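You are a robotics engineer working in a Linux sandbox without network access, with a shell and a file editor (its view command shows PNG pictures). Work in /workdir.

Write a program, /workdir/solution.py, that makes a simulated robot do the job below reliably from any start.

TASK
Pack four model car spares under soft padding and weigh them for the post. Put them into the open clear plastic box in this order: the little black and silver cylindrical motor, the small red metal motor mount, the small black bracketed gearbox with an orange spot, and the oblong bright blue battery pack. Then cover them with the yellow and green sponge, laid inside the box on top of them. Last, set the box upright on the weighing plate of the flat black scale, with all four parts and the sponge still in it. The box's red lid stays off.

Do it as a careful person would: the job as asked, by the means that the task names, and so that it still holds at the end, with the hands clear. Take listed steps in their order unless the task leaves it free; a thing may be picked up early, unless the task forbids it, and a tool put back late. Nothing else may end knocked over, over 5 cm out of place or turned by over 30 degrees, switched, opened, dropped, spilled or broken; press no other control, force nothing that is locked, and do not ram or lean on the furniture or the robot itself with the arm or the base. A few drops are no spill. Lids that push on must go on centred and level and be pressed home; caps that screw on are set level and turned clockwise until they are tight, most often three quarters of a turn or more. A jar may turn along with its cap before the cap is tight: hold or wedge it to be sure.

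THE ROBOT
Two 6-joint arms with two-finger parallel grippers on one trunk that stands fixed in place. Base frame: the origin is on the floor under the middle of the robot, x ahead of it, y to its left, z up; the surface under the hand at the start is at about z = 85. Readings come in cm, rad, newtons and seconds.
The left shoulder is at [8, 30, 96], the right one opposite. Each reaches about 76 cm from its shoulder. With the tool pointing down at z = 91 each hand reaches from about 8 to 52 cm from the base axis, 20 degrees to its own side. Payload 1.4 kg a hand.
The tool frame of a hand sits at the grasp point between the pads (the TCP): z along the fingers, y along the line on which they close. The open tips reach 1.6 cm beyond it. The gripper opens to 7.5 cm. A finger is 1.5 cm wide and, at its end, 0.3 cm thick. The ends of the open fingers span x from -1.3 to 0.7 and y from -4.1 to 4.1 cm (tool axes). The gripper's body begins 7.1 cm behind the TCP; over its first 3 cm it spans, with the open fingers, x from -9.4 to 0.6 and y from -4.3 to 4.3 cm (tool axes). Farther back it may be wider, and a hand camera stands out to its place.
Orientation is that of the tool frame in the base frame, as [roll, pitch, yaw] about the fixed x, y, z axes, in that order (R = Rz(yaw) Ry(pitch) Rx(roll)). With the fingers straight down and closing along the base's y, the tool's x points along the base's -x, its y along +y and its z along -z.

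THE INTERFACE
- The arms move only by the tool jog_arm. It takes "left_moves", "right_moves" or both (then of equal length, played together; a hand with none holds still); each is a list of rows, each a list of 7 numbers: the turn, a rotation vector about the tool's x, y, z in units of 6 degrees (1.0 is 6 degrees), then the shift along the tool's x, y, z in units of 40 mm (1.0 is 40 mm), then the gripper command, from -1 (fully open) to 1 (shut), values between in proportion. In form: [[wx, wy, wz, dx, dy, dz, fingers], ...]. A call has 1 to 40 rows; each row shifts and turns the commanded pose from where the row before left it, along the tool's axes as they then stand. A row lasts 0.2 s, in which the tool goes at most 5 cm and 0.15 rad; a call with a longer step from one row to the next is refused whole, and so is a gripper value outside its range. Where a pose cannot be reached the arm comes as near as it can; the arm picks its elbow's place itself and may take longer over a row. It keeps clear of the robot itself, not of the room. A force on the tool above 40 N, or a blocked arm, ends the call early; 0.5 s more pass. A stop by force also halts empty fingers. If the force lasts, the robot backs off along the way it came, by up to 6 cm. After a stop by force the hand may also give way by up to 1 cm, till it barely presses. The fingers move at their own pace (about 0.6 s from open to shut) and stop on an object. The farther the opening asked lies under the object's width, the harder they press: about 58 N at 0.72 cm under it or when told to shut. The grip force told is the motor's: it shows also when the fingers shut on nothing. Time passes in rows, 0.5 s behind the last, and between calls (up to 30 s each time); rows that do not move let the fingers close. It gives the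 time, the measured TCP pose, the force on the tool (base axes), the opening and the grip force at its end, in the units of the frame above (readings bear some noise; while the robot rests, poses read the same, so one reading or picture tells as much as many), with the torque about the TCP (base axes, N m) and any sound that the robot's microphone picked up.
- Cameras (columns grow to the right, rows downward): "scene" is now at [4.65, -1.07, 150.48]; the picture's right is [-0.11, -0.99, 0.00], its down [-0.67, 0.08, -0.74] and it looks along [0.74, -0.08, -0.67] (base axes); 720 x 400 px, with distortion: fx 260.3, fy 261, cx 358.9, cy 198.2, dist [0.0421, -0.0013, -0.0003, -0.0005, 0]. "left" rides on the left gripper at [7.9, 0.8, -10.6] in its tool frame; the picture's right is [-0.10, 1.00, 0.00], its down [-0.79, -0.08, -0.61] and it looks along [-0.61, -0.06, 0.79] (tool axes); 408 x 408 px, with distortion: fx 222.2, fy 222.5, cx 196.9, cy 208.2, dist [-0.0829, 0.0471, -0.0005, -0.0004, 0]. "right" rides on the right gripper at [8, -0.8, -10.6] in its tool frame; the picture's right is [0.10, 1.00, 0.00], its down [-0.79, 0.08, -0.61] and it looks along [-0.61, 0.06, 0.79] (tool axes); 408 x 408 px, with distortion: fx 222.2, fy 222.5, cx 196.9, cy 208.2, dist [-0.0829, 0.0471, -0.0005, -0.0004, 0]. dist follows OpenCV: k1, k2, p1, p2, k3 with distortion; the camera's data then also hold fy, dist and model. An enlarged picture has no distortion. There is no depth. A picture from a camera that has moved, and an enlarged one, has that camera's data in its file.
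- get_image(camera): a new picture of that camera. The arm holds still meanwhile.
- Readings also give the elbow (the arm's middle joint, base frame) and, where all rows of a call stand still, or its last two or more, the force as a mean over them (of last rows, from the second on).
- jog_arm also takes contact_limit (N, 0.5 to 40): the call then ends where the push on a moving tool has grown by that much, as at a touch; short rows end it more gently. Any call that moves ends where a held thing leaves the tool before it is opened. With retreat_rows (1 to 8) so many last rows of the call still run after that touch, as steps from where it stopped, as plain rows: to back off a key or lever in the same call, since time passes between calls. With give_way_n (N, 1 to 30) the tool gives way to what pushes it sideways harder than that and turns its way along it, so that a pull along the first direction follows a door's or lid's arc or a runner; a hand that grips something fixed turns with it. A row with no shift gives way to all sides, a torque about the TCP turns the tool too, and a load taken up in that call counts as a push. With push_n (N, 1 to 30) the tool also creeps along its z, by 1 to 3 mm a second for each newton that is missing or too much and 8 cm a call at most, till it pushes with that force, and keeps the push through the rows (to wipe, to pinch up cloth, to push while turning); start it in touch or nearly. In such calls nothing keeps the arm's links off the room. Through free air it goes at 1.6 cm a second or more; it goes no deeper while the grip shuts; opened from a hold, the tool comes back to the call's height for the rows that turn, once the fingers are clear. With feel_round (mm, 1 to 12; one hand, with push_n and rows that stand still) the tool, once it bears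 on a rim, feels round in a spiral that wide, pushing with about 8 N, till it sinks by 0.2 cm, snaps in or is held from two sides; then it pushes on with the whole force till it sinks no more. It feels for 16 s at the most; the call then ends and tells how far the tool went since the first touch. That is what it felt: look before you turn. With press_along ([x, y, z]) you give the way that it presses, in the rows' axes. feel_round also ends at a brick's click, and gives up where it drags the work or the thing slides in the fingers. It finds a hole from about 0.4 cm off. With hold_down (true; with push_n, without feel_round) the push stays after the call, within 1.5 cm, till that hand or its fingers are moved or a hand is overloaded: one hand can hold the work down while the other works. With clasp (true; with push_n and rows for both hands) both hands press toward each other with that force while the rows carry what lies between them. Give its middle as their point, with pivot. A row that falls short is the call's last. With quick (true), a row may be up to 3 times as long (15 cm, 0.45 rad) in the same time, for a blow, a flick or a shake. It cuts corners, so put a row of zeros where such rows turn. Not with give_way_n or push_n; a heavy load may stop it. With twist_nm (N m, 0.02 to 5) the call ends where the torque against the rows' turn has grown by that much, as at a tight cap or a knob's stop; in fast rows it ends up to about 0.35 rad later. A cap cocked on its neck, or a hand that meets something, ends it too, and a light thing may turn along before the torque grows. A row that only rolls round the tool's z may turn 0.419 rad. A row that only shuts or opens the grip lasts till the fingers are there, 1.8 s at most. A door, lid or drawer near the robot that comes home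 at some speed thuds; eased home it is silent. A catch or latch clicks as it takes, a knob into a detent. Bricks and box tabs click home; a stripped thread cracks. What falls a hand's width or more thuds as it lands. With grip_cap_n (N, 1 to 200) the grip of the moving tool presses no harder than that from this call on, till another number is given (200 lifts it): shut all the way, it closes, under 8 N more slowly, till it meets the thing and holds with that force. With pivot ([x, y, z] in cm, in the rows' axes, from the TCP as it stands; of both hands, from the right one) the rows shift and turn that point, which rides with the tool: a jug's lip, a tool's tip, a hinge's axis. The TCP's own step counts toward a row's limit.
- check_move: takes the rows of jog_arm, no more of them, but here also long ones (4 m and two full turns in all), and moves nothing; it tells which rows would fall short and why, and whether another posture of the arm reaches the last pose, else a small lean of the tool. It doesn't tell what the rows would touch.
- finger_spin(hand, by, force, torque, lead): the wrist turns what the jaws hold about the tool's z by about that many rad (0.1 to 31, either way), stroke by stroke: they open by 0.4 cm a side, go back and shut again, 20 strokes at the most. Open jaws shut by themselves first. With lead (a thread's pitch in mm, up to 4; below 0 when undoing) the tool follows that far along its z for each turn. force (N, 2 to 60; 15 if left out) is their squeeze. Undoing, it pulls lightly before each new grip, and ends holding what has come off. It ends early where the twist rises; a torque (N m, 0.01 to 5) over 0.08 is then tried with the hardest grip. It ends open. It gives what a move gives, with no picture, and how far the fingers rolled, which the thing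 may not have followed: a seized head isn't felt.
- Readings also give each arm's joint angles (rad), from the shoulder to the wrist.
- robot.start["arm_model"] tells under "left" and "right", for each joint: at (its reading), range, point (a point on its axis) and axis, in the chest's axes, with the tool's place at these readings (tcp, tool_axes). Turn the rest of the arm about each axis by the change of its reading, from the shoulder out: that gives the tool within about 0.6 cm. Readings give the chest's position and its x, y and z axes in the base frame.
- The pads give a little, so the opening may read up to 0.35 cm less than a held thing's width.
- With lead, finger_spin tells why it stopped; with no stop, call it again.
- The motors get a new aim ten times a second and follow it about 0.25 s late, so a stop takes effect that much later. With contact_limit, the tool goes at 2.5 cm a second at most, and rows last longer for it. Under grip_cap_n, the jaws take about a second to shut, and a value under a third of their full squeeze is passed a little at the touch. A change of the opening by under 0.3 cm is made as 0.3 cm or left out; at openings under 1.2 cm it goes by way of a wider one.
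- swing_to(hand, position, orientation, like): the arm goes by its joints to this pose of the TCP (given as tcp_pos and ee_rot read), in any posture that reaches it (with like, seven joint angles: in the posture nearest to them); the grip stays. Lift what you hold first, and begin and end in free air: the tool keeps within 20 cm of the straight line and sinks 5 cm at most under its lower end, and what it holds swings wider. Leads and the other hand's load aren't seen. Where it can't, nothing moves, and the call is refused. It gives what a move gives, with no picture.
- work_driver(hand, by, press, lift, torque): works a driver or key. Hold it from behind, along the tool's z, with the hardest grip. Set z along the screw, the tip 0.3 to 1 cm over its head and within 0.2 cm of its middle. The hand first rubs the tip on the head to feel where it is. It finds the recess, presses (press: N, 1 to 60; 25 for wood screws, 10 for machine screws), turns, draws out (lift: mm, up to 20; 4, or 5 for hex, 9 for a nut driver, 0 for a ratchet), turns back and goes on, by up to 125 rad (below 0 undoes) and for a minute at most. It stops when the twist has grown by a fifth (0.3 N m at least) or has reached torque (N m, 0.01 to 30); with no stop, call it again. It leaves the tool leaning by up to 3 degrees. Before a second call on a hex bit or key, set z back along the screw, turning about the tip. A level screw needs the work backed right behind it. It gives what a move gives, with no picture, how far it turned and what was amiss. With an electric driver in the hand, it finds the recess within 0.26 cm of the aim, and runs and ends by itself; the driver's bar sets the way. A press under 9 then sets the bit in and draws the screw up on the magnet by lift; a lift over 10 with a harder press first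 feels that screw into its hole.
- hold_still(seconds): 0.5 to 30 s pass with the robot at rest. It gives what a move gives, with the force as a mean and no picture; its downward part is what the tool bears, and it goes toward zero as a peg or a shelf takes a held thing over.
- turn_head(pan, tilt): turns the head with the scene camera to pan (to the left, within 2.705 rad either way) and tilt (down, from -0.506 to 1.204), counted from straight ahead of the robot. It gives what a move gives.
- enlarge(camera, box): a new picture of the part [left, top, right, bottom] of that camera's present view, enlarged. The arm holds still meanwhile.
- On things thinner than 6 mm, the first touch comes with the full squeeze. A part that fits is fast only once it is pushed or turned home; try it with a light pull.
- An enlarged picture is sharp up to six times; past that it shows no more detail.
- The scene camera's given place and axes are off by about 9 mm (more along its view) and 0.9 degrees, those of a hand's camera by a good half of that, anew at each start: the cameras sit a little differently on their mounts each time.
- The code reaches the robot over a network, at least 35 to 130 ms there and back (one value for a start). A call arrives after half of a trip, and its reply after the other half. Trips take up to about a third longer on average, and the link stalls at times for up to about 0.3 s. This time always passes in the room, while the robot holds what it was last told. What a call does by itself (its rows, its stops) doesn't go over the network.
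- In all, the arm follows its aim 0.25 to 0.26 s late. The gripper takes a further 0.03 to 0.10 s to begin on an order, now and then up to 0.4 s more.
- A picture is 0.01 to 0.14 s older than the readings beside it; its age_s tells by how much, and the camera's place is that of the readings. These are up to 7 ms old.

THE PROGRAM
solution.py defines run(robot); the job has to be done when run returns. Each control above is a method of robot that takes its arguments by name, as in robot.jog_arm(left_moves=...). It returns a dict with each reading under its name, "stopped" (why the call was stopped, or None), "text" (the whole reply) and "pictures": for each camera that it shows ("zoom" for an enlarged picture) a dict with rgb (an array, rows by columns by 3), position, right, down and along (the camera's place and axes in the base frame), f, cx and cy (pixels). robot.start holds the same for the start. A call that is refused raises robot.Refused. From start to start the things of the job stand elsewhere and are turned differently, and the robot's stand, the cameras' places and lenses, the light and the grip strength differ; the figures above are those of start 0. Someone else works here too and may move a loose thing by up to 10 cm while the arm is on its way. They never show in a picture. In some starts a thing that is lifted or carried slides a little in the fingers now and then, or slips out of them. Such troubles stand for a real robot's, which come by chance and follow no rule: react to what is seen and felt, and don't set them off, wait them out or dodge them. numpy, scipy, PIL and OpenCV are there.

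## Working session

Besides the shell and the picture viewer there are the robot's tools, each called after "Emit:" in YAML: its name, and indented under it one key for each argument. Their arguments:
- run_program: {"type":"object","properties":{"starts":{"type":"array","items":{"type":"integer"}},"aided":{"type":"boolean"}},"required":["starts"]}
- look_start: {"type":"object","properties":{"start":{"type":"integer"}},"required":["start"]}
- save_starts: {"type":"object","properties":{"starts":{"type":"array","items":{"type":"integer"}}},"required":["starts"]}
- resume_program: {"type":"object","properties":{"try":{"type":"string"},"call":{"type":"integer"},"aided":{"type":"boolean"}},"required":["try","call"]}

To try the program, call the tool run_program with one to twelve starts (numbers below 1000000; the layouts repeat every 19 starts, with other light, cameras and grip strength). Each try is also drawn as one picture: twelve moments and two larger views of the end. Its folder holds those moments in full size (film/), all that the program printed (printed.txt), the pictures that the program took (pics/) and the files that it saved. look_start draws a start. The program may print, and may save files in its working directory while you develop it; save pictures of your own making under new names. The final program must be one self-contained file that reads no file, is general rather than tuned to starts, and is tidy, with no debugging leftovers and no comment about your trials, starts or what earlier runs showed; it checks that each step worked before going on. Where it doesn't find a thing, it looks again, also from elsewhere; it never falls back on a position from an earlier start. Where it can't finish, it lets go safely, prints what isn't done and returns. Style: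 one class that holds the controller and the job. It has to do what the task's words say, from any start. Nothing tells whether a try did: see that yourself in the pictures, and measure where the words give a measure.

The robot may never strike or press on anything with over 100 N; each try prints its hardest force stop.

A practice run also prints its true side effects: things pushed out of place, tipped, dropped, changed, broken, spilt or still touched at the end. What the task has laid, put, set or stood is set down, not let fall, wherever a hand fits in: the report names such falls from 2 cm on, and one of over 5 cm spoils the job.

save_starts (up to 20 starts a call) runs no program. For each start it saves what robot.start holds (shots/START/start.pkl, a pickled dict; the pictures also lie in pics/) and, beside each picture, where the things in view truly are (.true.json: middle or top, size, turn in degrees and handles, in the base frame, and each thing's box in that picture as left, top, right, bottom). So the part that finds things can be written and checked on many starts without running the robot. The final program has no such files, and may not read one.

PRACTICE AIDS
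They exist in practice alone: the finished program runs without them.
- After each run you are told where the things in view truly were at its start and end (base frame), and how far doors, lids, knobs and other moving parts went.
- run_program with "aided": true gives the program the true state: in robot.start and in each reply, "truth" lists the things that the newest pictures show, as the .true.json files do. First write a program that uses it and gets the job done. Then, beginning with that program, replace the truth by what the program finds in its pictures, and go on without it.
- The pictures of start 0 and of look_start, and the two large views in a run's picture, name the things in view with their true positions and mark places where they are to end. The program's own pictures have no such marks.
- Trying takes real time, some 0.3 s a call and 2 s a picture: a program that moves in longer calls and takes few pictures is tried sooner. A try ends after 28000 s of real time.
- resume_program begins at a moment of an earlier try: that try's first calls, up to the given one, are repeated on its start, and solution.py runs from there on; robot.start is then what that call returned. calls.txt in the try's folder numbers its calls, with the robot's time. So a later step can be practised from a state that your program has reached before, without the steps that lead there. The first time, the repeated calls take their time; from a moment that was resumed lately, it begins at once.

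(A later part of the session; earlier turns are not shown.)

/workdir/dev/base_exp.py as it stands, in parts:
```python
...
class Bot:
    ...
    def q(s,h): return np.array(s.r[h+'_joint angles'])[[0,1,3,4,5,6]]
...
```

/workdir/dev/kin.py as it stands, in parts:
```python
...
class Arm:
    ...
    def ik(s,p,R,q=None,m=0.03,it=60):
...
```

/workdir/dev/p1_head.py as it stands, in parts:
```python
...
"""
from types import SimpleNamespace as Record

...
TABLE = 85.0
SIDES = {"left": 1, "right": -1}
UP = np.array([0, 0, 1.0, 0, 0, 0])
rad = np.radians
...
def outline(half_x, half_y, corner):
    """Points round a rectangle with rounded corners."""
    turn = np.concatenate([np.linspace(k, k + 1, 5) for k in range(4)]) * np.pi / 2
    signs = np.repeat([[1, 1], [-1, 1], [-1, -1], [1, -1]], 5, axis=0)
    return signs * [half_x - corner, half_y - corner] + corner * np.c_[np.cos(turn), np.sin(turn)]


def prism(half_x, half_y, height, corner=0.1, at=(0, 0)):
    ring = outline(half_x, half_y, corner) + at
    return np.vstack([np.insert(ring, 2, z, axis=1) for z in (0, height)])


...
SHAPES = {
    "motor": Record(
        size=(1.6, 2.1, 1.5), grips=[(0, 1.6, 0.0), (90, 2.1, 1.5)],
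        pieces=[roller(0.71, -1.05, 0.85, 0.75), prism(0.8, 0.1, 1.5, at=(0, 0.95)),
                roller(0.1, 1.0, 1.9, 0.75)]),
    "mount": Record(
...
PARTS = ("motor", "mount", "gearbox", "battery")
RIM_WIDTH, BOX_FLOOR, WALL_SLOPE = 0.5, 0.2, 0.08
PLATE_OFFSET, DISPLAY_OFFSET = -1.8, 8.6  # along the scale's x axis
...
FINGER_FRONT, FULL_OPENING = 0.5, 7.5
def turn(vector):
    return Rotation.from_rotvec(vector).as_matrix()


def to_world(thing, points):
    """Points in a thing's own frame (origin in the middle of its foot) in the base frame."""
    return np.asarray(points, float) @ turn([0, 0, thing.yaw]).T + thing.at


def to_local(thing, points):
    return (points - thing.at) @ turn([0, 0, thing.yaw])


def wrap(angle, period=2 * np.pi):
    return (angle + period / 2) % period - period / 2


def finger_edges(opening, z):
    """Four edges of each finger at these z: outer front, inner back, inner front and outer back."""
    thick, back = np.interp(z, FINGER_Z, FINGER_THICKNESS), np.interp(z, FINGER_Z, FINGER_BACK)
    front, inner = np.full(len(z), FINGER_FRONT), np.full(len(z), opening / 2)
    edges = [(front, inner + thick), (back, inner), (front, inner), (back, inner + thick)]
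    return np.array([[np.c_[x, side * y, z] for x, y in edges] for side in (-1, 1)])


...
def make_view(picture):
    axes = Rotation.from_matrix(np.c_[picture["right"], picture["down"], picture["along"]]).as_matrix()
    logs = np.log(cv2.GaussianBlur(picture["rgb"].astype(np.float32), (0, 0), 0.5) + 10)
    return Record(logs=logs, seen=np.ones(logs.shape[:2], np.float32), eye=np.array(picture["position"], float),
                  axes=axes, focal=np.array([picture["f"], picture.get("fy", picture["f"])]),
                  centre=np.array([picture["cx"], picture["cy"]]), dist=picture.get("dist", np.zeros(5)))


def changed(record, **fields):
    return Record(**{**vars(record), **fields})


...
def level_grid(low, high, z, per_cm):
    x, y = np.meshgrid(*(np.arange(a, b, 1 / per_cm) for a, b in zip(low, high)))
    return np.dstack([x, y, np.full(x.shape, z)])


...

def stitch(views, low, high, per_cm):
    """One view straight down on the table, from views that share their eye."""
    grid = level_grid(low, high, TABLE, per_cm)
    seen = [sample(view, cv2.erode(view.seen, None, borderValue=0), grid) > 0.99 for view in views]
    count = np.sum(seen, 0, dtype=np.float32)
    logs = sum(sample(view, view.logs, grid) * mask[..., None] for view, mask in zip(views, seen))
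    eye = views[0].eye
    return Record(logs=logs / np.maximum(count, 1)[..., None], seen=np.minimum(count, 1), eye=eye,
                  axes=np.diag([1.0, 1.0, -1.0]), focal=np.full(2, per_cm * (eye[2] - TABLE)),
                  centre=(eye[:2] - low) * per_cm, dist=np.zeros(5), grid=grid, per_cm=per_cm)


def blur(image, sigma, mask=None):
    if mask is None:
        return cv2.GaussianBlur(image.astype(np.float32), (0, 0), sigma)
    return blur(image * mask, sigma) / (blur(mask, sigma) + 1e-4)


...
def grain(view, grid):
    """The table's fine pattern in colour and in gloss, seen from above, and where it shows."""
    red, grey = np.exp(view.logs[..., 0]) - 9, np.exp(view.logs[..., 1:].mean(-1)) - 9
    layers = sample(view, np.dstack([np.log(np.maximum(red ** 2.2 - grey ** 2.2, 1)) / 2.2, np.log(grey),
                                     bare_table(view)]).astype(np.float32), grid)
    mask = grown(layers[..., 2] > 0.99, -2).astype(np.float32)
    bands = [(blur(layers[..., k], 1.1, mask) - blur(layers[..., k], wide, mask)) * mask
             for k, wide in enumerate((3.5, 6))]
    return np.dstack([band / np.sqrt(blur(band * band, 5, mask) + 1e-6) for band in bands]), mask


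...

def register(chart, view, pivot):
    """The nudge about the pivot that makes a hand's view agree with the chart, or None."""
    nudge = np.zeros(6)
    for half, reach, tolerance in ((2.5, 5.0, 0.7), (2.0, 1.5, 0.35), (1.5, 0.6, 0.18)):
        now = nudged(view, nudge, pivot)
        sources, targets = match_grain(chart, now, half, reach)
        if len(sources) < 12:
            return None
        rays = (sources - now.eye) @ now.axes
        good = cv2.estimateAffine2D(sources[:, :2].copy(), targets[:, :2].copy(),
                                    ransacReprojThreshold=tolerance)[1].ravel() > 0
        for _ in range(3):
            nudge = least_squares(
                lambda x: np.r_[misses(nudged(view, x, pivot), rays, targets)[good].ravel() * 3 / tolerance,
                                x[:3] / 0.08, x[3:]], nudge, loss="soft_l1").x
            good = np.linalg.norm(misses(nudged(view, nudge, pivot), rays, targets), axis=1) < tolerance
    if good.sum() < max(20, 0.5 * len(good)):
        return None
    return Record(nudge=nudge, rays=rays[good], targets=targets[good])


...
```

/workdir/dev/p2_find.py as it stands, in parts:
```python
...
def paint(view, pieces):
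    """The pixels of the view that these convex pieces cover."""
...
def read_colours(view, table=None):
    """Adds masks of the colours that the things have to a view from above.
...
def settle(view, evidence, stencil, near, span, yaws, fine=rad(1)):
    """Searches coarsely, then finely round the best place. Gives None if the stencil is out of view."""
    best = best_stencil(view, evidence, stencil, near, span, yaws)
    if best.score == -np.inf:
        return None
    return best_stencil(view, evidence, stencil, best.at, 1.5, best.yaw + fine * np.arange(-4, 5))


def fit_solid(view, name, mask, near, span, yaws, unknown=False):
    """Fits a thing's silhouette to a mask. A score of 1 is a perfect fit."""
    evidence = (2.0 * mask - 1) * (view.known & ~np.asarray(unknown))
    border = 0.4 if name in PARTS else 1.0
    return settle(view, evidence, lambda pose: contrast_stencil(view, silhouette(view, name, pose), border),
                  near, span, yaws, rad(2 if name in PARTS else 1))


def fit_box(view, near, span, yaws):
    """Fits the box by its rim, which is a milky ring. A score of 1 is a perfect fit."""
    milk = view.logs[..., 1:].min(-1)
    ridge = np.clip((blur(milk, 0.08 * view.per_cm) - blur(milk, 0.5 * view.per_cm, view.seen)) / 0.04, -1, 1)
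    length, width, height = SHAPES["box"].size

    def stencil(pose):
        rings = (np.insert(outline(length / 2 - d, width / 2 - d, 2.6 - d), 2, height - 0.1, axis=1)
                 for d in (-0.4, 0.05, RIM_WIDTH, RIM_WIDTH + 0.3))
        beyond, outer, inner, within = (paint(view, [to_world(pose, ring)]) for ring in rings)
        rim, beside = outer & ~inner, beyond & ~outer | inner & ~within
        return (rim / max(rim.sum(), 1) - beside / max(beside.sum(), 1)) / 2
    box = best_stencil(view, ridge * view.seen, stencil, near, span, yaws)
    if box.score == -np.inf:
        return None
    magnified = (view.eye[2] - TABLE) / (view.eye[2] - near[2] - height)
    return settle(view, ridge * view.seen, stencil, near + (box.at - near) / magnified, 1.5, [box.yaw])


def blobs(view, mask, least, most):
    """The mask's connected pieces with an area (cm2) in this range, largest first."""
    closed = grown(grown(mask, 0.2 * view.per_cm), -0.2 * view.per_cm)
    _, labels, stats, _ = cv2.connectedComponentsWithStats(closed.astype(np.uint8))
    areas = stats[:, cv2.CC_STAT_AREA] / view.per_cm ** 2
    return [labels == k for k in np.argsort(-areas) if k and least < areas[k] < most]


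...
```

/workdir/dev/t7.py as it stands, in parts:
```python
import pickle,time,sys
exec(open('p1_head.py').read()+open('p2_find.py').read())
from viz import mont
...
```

View /workdir/start0/pics/000_scene.png

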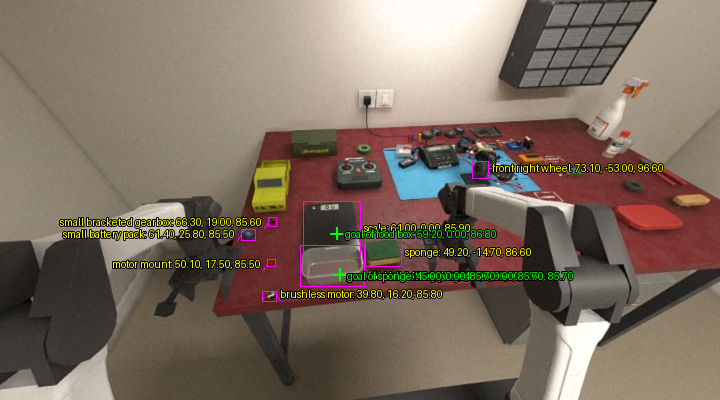

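```bash
cd /workdir/dev && python - <<'E'
import re
s=open('p1_head.py').read()
s=s.replace('''def stitch(views, low, high, per_cm):
    """One view straight down on the table, from views that share their eye."""
    grid = level_grid(low, high, TABLE, per_cm)''','''def stitch(views, low, high, per_cm, level=TABLE):
    """One view straight down on a level, from views that share their eye."""
    grid = level_grid(low, high, level, per_cm)''')
s=s.replace("focal=np.full(2, per_cm * (eye[2] - TABLE)),","focal=np.full(2, per_cm * (eye[2] - level)),")
s=s.replace("red, grey = np.exp(view.logs[..., 0]) - 9, np.exp(view.logs[..., 1:].mean(-1)) - 9",
 "red, grey = (np.maximum(np.exp(logs) - 9, 1) for logs in (view.logs[..., 0], view.logs[..., 1:].mean(-1)))")
s=s.replace('''def register(chart, view, pivot):
    """The nudge about the pivot that makes a hand's view agree with the chart, or None."""''','''def register(chart, view, pivot, doubt):
    """The nudge about the pivot that makes a hand's view agree with the chart, or None.

    The doubt says how far off (cm) the view's pose may be."""''')
s=s.replace("x[:3] / 0.08, x[3:]], nudge, loss=\"soft_l1\").x","x[:3] / 0.08 / doubt, x[3:] / doubt], nudge, loss=\"soft_l1\").x")
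s=s.replace("UP = np.array([0, 0, 1.0, 0, 0, 0])","UP = np.array([0, 0, 1.0])")
open('p1_head.py','w').write(s)
s=open('p2_find.py').read()
a=s.index('def fit_box'); b=s.index('def blobs')
s=s[:a]+'''def fit_box(views, near, span, yaws):
    """Fits the box by its rim, which is a milky ring. A score of 1 is a perfect fit."""
    length, width, height = SHAPES["box"].size
    view = stitch(views, near[:2] - span - 11, near[:2] + span + 11, 8 if span > 20 else 12, near[2] + height - 0.1)
    milk = view.logs[..., 1:].min(-1)
    ridge = np.clip((blur(milk, 0.08 * view.per_cm, view.seen) - blur(milk, 0.5 * view.per_cm, view.seen)) / 0.04, -1, 1)

    def stencil(pose):
        rings = (np.insert(outline(length / 2 - d, width / 2 - d, 2.6 - d), 2, height - 0.1, axis=1)
                 for d in (-0.4, 0.05, RIM_WIDTH, RIM_WIDTH + 0.3))
        beyond, outer, inner, within = (paint(view, [to_world(pose, ring)]) for ring in rings)
        rim, beside = outer & ~inner, beyond & ~outer | inner & ~within
        return (rim / rim.sum() - beside / beside.sum()) / 2
    return settle(view, ridge * view.seen, stencil, near, span, yaws)


'''+s[b:]
open('p2_find.py','w').write(s)
E
cat > p3_plan.py <<'E'
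# --------------------------------------------------------------------------------------- the arms

SHOULDER = np.array([6.0, 30.0, 96.0])  # on the left arm's upright axis
SHOULDER_OUT, UPPER_ARM, FOREARM, WRIST_LINK, ELBOW_KINK = 2.0, 26.4, 25.22, 7.4, 0.24
WRIST_TO_TCP, FINGERTIP = np.array([4.4, 0, 16.63]), np.array([0.05, 0, 1.4])
PITCH_LIMIT, ROLL_LIMIT, LEAST_BEND, MOST_BEND = 1.536, 2.06, 0.3, 2.8
BODY = np.array([[x, y, z] for x in (-9.4, -4.5, 0.6) for y in (-4.8, 0, 4.8) for z in (-7.1, -10.0)]
                + [[8.6 + 1.9 * np.cos(a), y, -11.4 + 1.9 * np.sin(a)] for a in rad([-30, 10, 50, 90]) for y in (-2, 2)])


def tool_axes(poses):
    return Rotation.from_euler("ZYX", poses[..., 3:] * [1, -1, 1]).as_matrix() * [-1, 1, -1]


def tool_pose(position, axes):
    return np.r_[position, Rotation.from_matrix(axes * [-1, 1, -1]).as_euler("ZYX") * [1, -1, 1]]


def tool_points(poses, points):
    """Points of the tool's frame in the base frame, for each pose."""
    return points @ np.swapaxes(tool_axes(poses), -1, -2) + poses[..., None, :3]


def wrist(hand, position, axes):
    """The wrist's place from the shoulder, its pitch from straight down, and its three joints' axes."""
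    place, fingers = position - axes @ WRIST_TO_TCP - hand.shoulder, axes[..., 2]
    out = place * [1, 1, 0] / np.linalg.norm(place[..., :2], axis=-1, keepdims=True)
    pitch = np.arctan2((fingers * out).sum(-1), -fingers[..., 2])
    swing = out * np.cos(pitch)[..., None] + UP * np.sin(pitch)[..., None]
    return place, pitch, np.stack([np.cross(UP, out), swing, fingers], -1)


def skew(hand, position, axes):
    """The turn from the tool's axes as read to its true axes."""
    return turn(wrist(hand, position, axes)[2] @ hand.twist)


def as_read(hand, poses):
    """The position and axes that the arm reads when its tool truly has these poses."""
    position, true_axes = poses[..., :3] - hand.shift, tool_axes(poses)
    axes = true_axes
    for _ in range(3):
        axes = np.swapaxes(skew(hand, position, axes), -1, -2) @ true_axes
    return position, axes


def joint_room(hand, poses):
    """How far the joints stay from their limits at these poses; below zero they are out of reach."""
    position, axes = as_read(hand, poses)
    place, pitch, joints = wrist(hand, position, axes)
    out = np.linalg.norm(place[..., :2], axis=-1) - SHOULDER_OUT - WRIST_LINK * np.sin(pitch)
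    up = place[..., 2] + WRIST_LINK * np.cos(pitch)
    bend = np.arccos(np.clip((out ** 2 + up ** 2 - UPPER_ARM ** 2 - FOREARM ** 2) / (2 * UPPER_ARM * FOREARM), -1, 1))
    lift = np.arctan2(out, up) - np.arctan2(FOREARM * np.sin(bend), UPPER_ARM + FOREARM * np.cos(bend))
    roll = np.arccos(np.clip(-(axes[..., 0] * joints[..., 1]).sum(-1), -1, 1))
    return np.min([(bend - LEAST_BEND) / 3, MOST_BEND - bend, ROLL_LIMIT - roll,
                   PITCH_LIMIT - np.abs(np.pi - pitch - lift - bend - ELBOW_KINK)], axis=0)


def bearing(hand, point):
    return np.arctan2(point[..., 1] - hand.shoulder[1], point[..., 0] - hand.shoulder[0])


def route(hand, start, goal, fractions):
    """Poses on the way from start to goal, swinging round the arm's upright axis."""
    a, b = (np.r_[bearing(hand, p), np.linalg.norm((p[:3] - hand.shoulder)[:2]), p[2],
                  wrap(p[3] - bearing(hand, p)), p[4:]] for p in (start, goal))
    swing, out, z, heading, tilt, lean = (a + np.outer(fractions, b - a)).T
    return np.c_[hand.shoulder[:2] + out[:, None] * np.c_[np.cos(swing), np.sin(swing)], z, heading + swing, tilt, lean]


def backed(poses, rise):
    """The poses drawn back by this height, between straight up and along the fingers."""
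    fingers = tool_axes(poses)[..., 2]
    back = UP - 0.6 * fingers * [1, 1, 0]
    return np.concatenate([poses[..., :3] + rise * back, poses[..., 3:]], -1)


def carried(poses, old, new):
    """Tool poses that keep their place on a thing as it goes from its old pose to a new one."""
    return np.concatenate([to_world(new, to_local(old, poses[..., :3])), poses[..., 3:] + [new.yaw - old.yaw, 0, 0]], -1)


# -------------------------------------------------------------------------------------- planning

SLOTS = {"motor": (-3.1, 1.3), "mount": (-3.1, -1.3), "gearbox": (-0.4, 0.0), "battery": (2.8, 0.0)}
HOVER = {"sponge": 5.5, "box": 3.2, **dict.fromkeys(PARTS, 7.8)}
CLUTTER_HEIGHT, SPONGE_BITE, WALL_BITE, WORST_COST = 10.0, 1.4, 2.2, 14.0


def combinations(*choices):
    return (values.ravel() for values in np.meshgrid(*choices, indexing="ij"))


def beside(local, length, width, corner):
    """The signed distance of points from a rounded rectangle about the origin."""
    excess = np.abs(local[..., :2]) - [length / 2 - corner, width / 2 - corner]
    return np.linalg.norm(np.maximum(excess, 0), axis=-1) + np.minimum(excess.max(-1), 0) - corner


def distance(name, thing, points):
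    """How far points are from a thing; the box counts as its walls."""
    if name == "clutter":
        cells = np.moveaxis((points[..., 1::-1] - thing.origin[::-1]) * thing.per_cm, -1, 0)
        aside, above = map_coordinates(thing.gaps, cells, order=0, mode="nearest"), points[..., 2] - TABLE - CLUTTER_HEIGHT
    else:
        local, (length, width, height) = to_local(thing, points), SHAPES[name].size
        aside, above = beside(local, length, width, 2.6 if name == "box" else 0.3), local[..., 2] - height
        if name == "box":
            aside = np.abs(aside + RIM_WIDTH / 2 - WALL_SLOPE * np.minimum(above, 0)) - RIM_WIDTH / 2
    return np.hypot(np.maximum(aside, 0), np.maximum(above, 0)) + np.minimum(np.maximum(aside, above), 0)


def crowding(poses, opening, load, things):
    """A cost for how near the hand and its load come to the table and the things at these poses."""
    fingers = finger_edges(opening, np.linspace(1.6, -6.5, 16)).reshape(-1, 3)
    points = tool_points(poses, np.vstack([BODY, fingers, load]))
    cost = np.maximum(1 - (points[:, :len(BODY), 2].min(1) - TABLE) / 1.2, 0) ** 2 * 3
    for name, thing in things.items():
        if name == "clutter" or np.linalg.norm(thing.at - poses[:, :3], axis=1).min() < 30:
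            wanted, weight = (0.5, 0.3) if name in PARTS else (1.2, 1.0) if name == "clutter" else (0.8, 1.0)
            cost += weight * np.maximum(1 - distance(name, thing, points).min(1) / wanted, 0) ** 2
    return 4 * cost


def cheapest(hand, poses, costs, opening, load, things, rise):
    """The best of these poses to go down to, counting reach and room, or None."""
    room = np.minimum(joint_room(hand, poses), joint_room(hand, backed(poses, rise)))
    costs = np.where(room > 0.02, costs + 10 * np.maximum(0.1 - room, 0), np.inf)
    order, best = np.argsort(costs), Record(cost=WORST_COST, pose=None)
    for first in range(0, len(order), 200):
        batch = order[first:first + 200]
        batch = batch[costs[batch] < best.cost]
        if not len(batch):
            break
        totals = costs[batch] + np.max([crowding(backed(poses[batch], part * rise), opening, load, things)
                                        for part in (0, 0.6)], axis=0)
        if totals.min() < best.cost:
            best = Record(cost=totals.min(), pose=poses[batch[totals.argmin()]])
    return None if best.pose is None else best


def poses_at(spots, angles, anchor, lowest):
    """Poses with these angles that put a tool point over the spots, and the lowest of some others level with them."""
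    axes = tool_axes(np.c_[spots, angles])
    return np.c_[spots[:, :2] - (axes @ anchor)[:, :2], spots[:, 2] - (axes[:, 2] @ lowest.T).min(1), angles]


def fingertips(opening):
    return finger_edges(opening, np.array([1.0, 1.6])).reshape(-1, 3)


def grasps(name, thing, tilt):
    """Ways to take hold of a thing at this tilt, as sets of poses with their costs, width and opening."""
    origin = Record(at=np.zeros(3), yaw=0.0)
    if name == "box":
        length, width, height = SHAPES[name].size
        for wall, flip, along in zip(*combinations((-1, 1), (0, 1), (0, -1.5, 1.5, -3, 3, -4.5, 4.5))):
            spot = [[along, wall * (width / 2 - RIM_WIDTH / 2 - WALL_SLOPE), height - WALL_BITE]]
            axes = turn([-wall * WALL_SLOPE, 0, 0]) @ tool_axes(np.array([0, 0, 0, flip * np.pi, tilt, 0]))
            pose = poses_at(np.array(spot), tool_pose(UP, axes)[None, 3:], np.array([0, 0, 0.5]), fingertips(0))
            yield Record(poses=carried(pose, origin, thing), costs=np.array([0.2 * along ** 2]), width=0.3, opening=1.6)
        return
    sponge = name == "sponge"
    for (direction, width, cost), along in product(SHAPES[name].grips, (0, -1.5, 1.5) if sponge else (0,)):
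        flip, askew, lean = combinations((0, 180), (0,) if sponge else (0, -12, 12, -24, 24), (0, -6, 6))
        opening = min(width + 2.2, FULL_OPENING)
        spots = np.tile([along, 0, SHAPES[name].size[2] - SPONGE_BITE if sponge else 0.15], (len(flip), 1))
        angles = np.c_[rad(direction + 90 + flip + askew), np.full(len(flip), tilt), rad(lean)]
        yield Record(poses=carried(poses_at(spots, angles, FINGERTIP, fingertips(opening)), origin, thing),
                     costs=cost + 0.5 * abs(along) + (askew / 15) ** 2 + np.abs(lean) / 3, width=width, opening=opening)


def load_of(name, thing, pose, width):
    """What the hand holds after it has gripped the thing at this pose."""
    length, breadth, height = SHAPES[name].size
    corners = to_world(thing, SHAPES[name].pieces[0][::2] if name == "box" else prism(length / 2, breadth / 2, height)[2::5])
    corners = (corners - pose[:3]) @ tool_axes(pose)
    if name != "box":
        corners[:, 1] -= corners[:, 1].mean()
    return Record(name=name, corners=corners, width=width, yaw=thing.yaw - pose[3], slant=pose[4:])


def release_opening(load):
    return 2.0 if load.name == "box" else load.width + (0.3 if load.name == "sponge" else 0.5)


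def set_down(hand, load, things, packed):
    """The best pose for setting the load down where it belongs, or None. Packed parts are in the box's frame."""
    name, base = load.name, things["scale" if load.name == "box" else "box"]
    others = {key: thing for key, thing in things.items() if key != name}
    if name == "box":
        u, v, yaw, tilt, lean = combinations(*[np.arange(-1.5, 1.6, 0.5)] * 2, np.arange(0, 360, 10), (0,), (0,))
        spots = np.c_[u + PLATE_OFFSET, v, np.full(len(u), SHAPES["scale"].size[2])]
        costs = u ** 2 + v ** 2 + np.abs(wrap(base.yaw + rad(yaw) - things["box"].yaw)) + 0.5 * np.abs(np.sin(2 * rad(yaw)))
        del others["scale"]
    elif name == "sponge":
        ends = np.array([to_world(part, piece)[:, 0] for key, part in packed.items()
                         for piece in [prism(SHAPES[key].size[0] / 2, SHAPES[key].size[1] / 2, 0)]])
        u, yaw, tilt, lean = combinations((0, -0.5, 0.5), (0, 180), (0, -5, 5, -10, 10), (0, -5, 5))
        spots = np.c_[u + np.clip((ends.min() + ends.max()) / 2, -2, 2), 0 * u, np.full(len(u), BOX_FLOOR + 1.6)]
        costs = 2 * np.abs(u) + (tilt / 7) ** 2 + (lean / 5) ** 2
    else:
        u, v, yaw, tilt, lean = combinations(*[np.arange(-1.2, 1.3, 0.4)] * 2, np.arange(0, 360, 10),
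                                             (0, -7, 7, -14, 14), (0, -6, 6, -12, 12))
        spots = np.c_[u + SLOTS[name][0], v + SLOTS[name][1], np.full(len(u), BOX_FLOOR + 0.1)]
        costs = u ** 2 + v ** 2 + (tilt / 15) ** 2 + (lean / 15) ** 2
        yaw = yaw + np.degrees(load.yaw)
        others.update({key: Record(at=to_world(base, part.at), yaw=base.yaw + part.yaw) for key, part in packed.items()})
    angles = np.c_[base.yaw + rad(yaw) - load.yaw, load.slant + rad(np.c_[tilt, lean])]
    ahead = np.abs(wrap(angles[:, 0] - bearing(hand, base.at))) < ROLL_LIMIT
    opening = release_opening(load)
    poses = poses_at(to_world(base, spots[ahead]), angles[ahead], load.corners.mean(0),
                     np.vstack([load.corners, fingertips(opening)]))
    return cheapest(hand, poses, costs[ahead], opening, load.corners, others, 1.5 if name == "box" else HOVER[name])


def plan_transfer(hands, name, things, packed):
    """The best hand and grasp for taking a thing to its place, or None."""
    others = {key: thing for key, thing in things.items() if key != name and (name != "box" or key != "sponge")}
    options = []
    for hand, tilt in product(hands, rad(np.arange(-30, 61, 5))):
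        for grasp in grasps(name, things[name], tilt):
            pick = cheapest(hand, grasp.poses, grasp.costs + (tilt - rad(25)) ** 2, grasp.opening, np.zeros((0, 3)),
                            others, HOVER[name])
            if pick:
                options.append(changed(pick, hand=hand, width=grasp.width, opening=grasp.opening))
    best, tried = None, 0
    for option in sorted(options, key=lambda option: option.cost):
        if best and (option.cost > best.cost or name in PARTS and tried > 5):
            break
        place = set_down(option.hand, load_of(name, things[name], option.pose, option.width), things, packed)
        tried += 1
        if place and (best is None or option.cost + place.cost < best.cost):
            best = changed(option, cost=option.cost + place.cost, place=place)
    return best


E
sed -i 's/^from types import SimpleNamespace as Record/from itertools import product\nfrom types import SimpleNamespace as Record/' p1_head.py
cat > t8.py <<'E'
import pickle,time,sys,json,glob
exec(open('p1_head.py').read()+open('p2_find.py').read()+open('p3_plan.py').read())
np.set_printoptions(suppress=True,precision=1,linewidth=200)
import kin
hands=[Record(name=n,shoulder=SHOULDER*[1,s,1],shift=np.zeros(3),twist=np.zeros(3)) for n,s in SIDES.items()]
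if 'ik' in sys.argv:
    st=pickle.load(open('../shots/0/start.pkl','rb')); A=kin.Arm(st['arm_model']['left']); rng=np.random.default_rng(0); bad=0
    for i in range(300):
        p=np.array([rng.uniform(30,75),rng.uniform(-15,40),rng.uniform(86,100),rng.uniform(-2.4,2),rng.uniform(-.5,1),rng.uniform(-.3,.3)])
        r=joint_room(hands[0],p); q=A.ik(p[:3],tool_axes(p),m=0.0,it=200)
        if (r>0)!=(q is not None): bad+=1; print(p,round(float(r),3),q)
    print(bad); sys.exit()
N={'motor':'brushless motor','mount':'motor mount','gearbox':'small bracketed gearbox','battery':'small battery pack','sponge':'sponge','box':'food box','scale':'scale pan'}
def layout(n):
    T={}
    for f in glob.glob(f'../shots/{n}/pics/*.true.json'):
        j=json.load(open(f)); j=j if isinstance(j,list) else j.get('things',j)
        for t in j: T[t['name']]=t
    th={}
    for k,nm in N.items():
        t=T[nm]; c=np.array(t.get('centre',t.get('top')),float); c[2]=85; th[k]=Record(at=c,yaw=rad(t.get('yaw',0)))
    th['scale'].yaw-=np.pi/2; th['scale'].at=to_world(th['scale'],[-PLATE_OFFSET,0,0])
    st=pickle.load(open(f'../shots/{n}/start.pkl','rb')); v=read_colours(stitch([make_view(st['pictures']['scene'])],np.array([28.,-58]),np.array([92.,50]),8))
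    f=fit_solid(v,'sponge',v.sponge,th['sponge'].at,3,rad(np.arange(0,180,6))); th['sponge'].yaw=f.yaw
    th['box'].yaw=wrap(th['box'].yaw+np.pi/2,np.pi)-np.pi/2
    return th
for n in ([int(a) for a in sys.argv[1:]] or range(19)):
    th=layout(n); packed={}; o=f'{n:2d}'; t0=time.time()
    for name in (*PARTS,'sponge','box'):
        p=plan_transfer(hands,name,th,packed)
        if p is None: o+=f' {name} NONE'; th.pop(name); continue
        ld=load_of(name,th[name],p.pose,p.width); q=p.place.pose; base=th['scale' if name=='box' else 'box']
        c=to_local(base,tool_points(q,ld.corners).mean(0)); 
        if name in PARTS: packed[name]=Record(at=np.r_[c[:2],BOX_FLOOR],yaw=q[3]+ld.yaw-base.yaw)
        gap=distance('box',th['box'],tool_points(q,finger_edges(release_opening(ld),np.linspace(1.6,-6.5,30)).reshape(-1,3))).min()
        o+=f' |{name[:3]}{p.hand.name[0].upper()} c{p.cost-p.place.cost:.1f}+{p.place.cost:.1f} t{np.degrees(p.pose[4]):.0f} ({c[0]:.1f},{c[1]:.1f}) h{np.degrees(wrap(q[3]-base.yaw)):.0f}'+(f' g{gap:.1f}' if name!='box' else f' al{to_local(th[name],p.pose[:3])[0]:.1f}')
        if name!='box': th.pop(name)
    print(o,'%.0fs'%(time.time()-t0),flush=True)
E
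python t8.py ik; timeout 550 python t8.py
```

```text
[57.3 25.1 93.6  1.7  0.7 -0.3] -0.004 [0.3 1.  0.6 1.5 2.3 1.9]
[53.4  8.5 86.6 -1.5  0.9 -0.2] -0.005 [ 0.2  1.2  0.5  1.4  0.6 -1.4]
2
 0 |motL c0.0+0.0 t25 (-3.1,1.3) h90 g0.8 |mouL c0.0+0.2 t15 (-3.1,-1.3) h90 g0.6 |geaL c0.4+1.0 t40 (0.0,0.8) h90 g0.8 |batL c0.1+1.3 t40 (3.2,-0.0) h90 g1.0 |spoR c0.0+2.7 t30 (0.2,0.0) h-180 g0.2 |boxL c0.3+0.0 t55 (-1.8,-0.0) h-97 al-0.4 17s
 1 |motL c0.0+0.0 t25 (-3.1,1.3) h90 g0.8 |mouL c0.5+4.0 t40 (-3.1,-0.5) h90 g0.4 |geaL c0.4+1.2 t45 (-0.0,0.4) h90 g0.8 |batL c0.3+1.4 t40 (3.2,0.4) h100 g0.8 |spoR c0.9+5.3 t45 (0.4,0.0) h-180 g-0.0 |boxL c0.4+0.9 t60 (-1.8,0.0) h-68 al-0.4 15s
 2 |motL c0.0+0.0 t25 (-3.1,1.3) h90 g0.8 |mouL c0.0+0.8 t20 (-3.1,-0.9) h90 g0.5 |geaL c0.7+0.4 t35 (0.0,0.0) h90 g0.7 |batL c0.0+1.2 t25 (3.6,0.4) h80 g0.9 |spoR c0.0+2.7 t20 (0.6,-0.0) h-180 g0.2 |boxR c0.2+0.0 t50 (-1.8,0.0) h95 al0.4 15s
 3 |motL c0.0+0.0 t25 (-3.1,1.3) h90 g0.8 |mouR c0.0+0.8 t25 (-3.1,-1.3) h90 g0.5 |geaL c0.0+0.4 t35 (0.0,0.0) h90 g0.7 |batL c0.0+1.0 t35 (3.2,-0.0) h90 g0.7 |spoR c0.0+2.7 t20 (0.2,-0.0) h-180 g0.2 |boxR c0.2+0.0 t50 (-1.8,0.0) h95 al0.4 9s
 4 |motL c0.0+0.0 t25 (-3.1,1.3) h90 g0.8 |mouL c0.0+0.7 t15 (-3.1,-1.3) h90 g0.6 |geaL c0.3+0.3 t30 (0.0,0.4) h90 g0.7 |batL c0.0+1.0 t35 (3.2,-0.0) h90 g0.7 |spoR c0.0+2.8 t35 (0.2,0.0) h-180 g0.2 |boxR c0.2+0.0 t50 (-1.8,0.0) h95 al0.4 12s
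 5 |motL c0.0+0.0 t25 (-3.1,1.3) h90 g0.8 |mouL c0.0+0.7 t15 (-3.1,-1.3) h90 g0.6 |geaL c0.3+0.4 t35 (0.0,0.0) h90 g0.7 |batL c0.5+3.0 t30 (3.6,0.4) h100 g0.8 |spoR c0.0+2.7 t20 (0.9,-0.0) h-180 g0.2 |boxR c0.2+0.0 t50 (-1.8,0.0) h95 al0.4 18s
 6 |motL c0.0+0.0 t30 (-3.1,1.3) h100 g0.9 |mouL c0.0+0.7 t15 (-3.1,-1.3) h90 g0.6 |geaL c0.3+0.3 t25 (-0.0,0.4) h80 g0.8 |batL c0.0+0.8 t35 (3.2,-0.0) h90 g0.7 |spoR c0.0+2.7 t20 (0.1,0.0) h-180 g0.2 |boxR c0.2+0.0 t50 (-1.8,0.0) h95 al0.4 13s
 7 |motR c0.0+0.0 t25 (-3.1,1.3) h90 g0.8 |mouL c0.0+1.6 t25 (-2.7,-1.3) h90 g0.3 |geaL c0.1+1.2 t45 (0.0,0.4) h90 g0.8 |batL c0.0+1.3 t25 (3.6,0.0) h90 g1.0 |spoR c0.1+2.4 t10 (0.4,0.0) h-180 g0.1 |boxR c0.1+0.1 t45 (-1.8,-0.0) h95 al0.4 15s
 8 |motL c0.0+0.0 t25 (-3.1,1.3) h90 g0.8 |mouR c1.1+0.2 t15 (-3.1,-1.3) h90 g0.6 |geaL c0.0+0.3 t25 (0.0,0.0) h90 g1.0 |batL c0.5+3.0 t25 (4.0,0.4) h90 g0.7 |spoR c0.1+2.4 t10 (1.0,-0.0) h-180 g0.1 |boxR c0.0+0.0 t25 (-1.8,0.0) h92 al0.2 15s
 9 |motL c0.0+0.1 t35 (-3.1,1.3) h90 g0.6 |mouL c0.2+3.3 t25 (-3.1,-1.3) h80 g0.2 |geaL c0.3+0.6 t30 (0.0,0.4) h90 g0.8 |batL c0.0+1.8 t25 (3.6,0.4) h90 g0.7 |spoR c0.0+2.7 t25 (0.4,-0.0) h-180 g0.2 |boxR c0.1+0.0 t45 (-1.8,0.0) h95 al0.4 13s
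10 |motL c0.0+0.9 t35 (-2.7,1.3) h10 g0.5 |mouL c0.0+1.8 t35 (-2.7,-1.3) h10 g0.5 |geaL c0.3+1.9 t35 (-0.0,0.0) h-10 g0.3 |batL c0.1+2.3 t40 (3.2,0.0) h0 g0.3 sponge NONE |boxL c0.3+0.1 t55 (-1.8,0.0) h-97 al-0.4 18s
11 |motL c0.0+0.0 t25 (-3.1,1.3) h90 g0.8 |mouL c0.0+0.7 t15 (-3.1,-1.3) h90 g0.6 |geaL c0.4+1.2 t45 (0.0,0.4) h90 g0.8 |batL c0.0+1.0 t20 (3.2,-0.0) h90 g0.7 |spoR c0.0+2.7 t20 (0.2,-0.0) h-180 g0.2 |boxR c0.2+0.0 t50 (-1.8,0.0) h95 al0.4 11s
12 |motL c0.0+0.0 t25 (-3.1,1.3) h90 g0.8 |mouL c0.0+0.7 t15 (-3.1,-1.3) h90 g0.6 |geaL c0.0+0.3 t25 (0.0,-0.0) h90 g1.0 |batL c0.0+1.0 t35 (3.2,-0.0) h90 g0.7 |spoR c0.0+2.7 t20 (0.2,0.0) h-180 g0.2 |boxR c0.2+0.0 t50 (-1.8,0.0) h95 al0.4 12s
13 |motL c0.0+0.0 t30 (-3.1,1.3) h90 g1.1 |mouL c0.5+2.3 t30 (-3.1,-0.5) h90 g0.5 |geaL c0.4+1.5 t45 (0.0,0.4) h90 g0.8 |batL c0.0+1.5 t30 (3.6,0.4) h90 g0.8 |spoR c0.1+2.4 t10 (0.4,0.0) h-180 g0.1 |boxR c0.2+0.1 t50 (-1.8,0.0) h95 al0.4 18s
14 |motL c0.0+2.4 t35 (-1.9,1.3) h10 g0.5 |mouL c0.0+3.9 t35 (-2.3,-1.3) h10 g0.2 |geaL c0.0+3.4 t30 (0.4,0.0) h-20 g0.3 |batL c0.1+3.2 t40 (3.6,-0.0) h0 g0.2 sponge NONE |boxL c0.3+0.1 t55 (-1.8,0.0) h-97 al-0.4 15s
15 |motL c0.0+0.0 t25 (-3.1,1.3) h90 g0.8 |mouL c0.5+0.7 t25 (-3.1,-0.9) h90 g0.6 |geaL c0.0+0.3 t25 (0.0,0.4) h80 g0.8 |batL c0.0+0.7 t35 (3.2,-0.0) h90 g0.7 |spoR c0.0+2.7 t25 (0.2,-0.0) h-180 g0.2 |boxR c0.2+0.0 t50 (-1.8,0.0) h95 al0.4 13s
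16 |motL c0.0+0.1 t35 (-3.1,1.3) h90 g0.6 |mouR c1.4+1.7 t40 (-2.3,-0.9) h-170 g0.6 |geaL c0.0+1.4 t30 (0.0,0.4) h90 g0.8 |batL c0.0+1.9 t30 (3.6,0.4) h90 g0.8 |spoR c0.0+2.7 t25 (0.4,0.0) h-180 g0.2 |boxR c0.1+0.2 t45 (-1.8,0.0) h95 al0.4 16s
17 |motL c0.0+0.0 t25 (-3.1,1.3) h90 g0.8 |mouL c0.7+0.8 t25 (-3.1,-0.9) h90 g0.6 |geaL c0.1+1.0 t40 (0.0,0.8) h90 g0.8 |batL c0.0+0.7 t20 (3.2,-0.0) h90 g0.7 |spoR c0.1+2.4 t10 (0.1,0.0) h-180 g0.1 |boxR c0.2+0.0 t50 (-1.8,0.0) h95 al0.4 15s
18 |motL c0.1+0.1 t35 (-3.1,1.3) h90 g0.6 |mouL c0.0+0.7 t15 (-3.1,-1.3) h90 g0.6 |geaL c0.3+0.3 t25 (0.0,0.4) h80 g0.8 |batL c0.0+0.8 t35 (3.2,-0.0) h90 g0.7 |spoR c0.0+2.7 t30 (0.2,0.0) h-180 g0.2 |boxR c0.2+0.0 t50 (-1.8,0.0) h95 al0.4 13s
```

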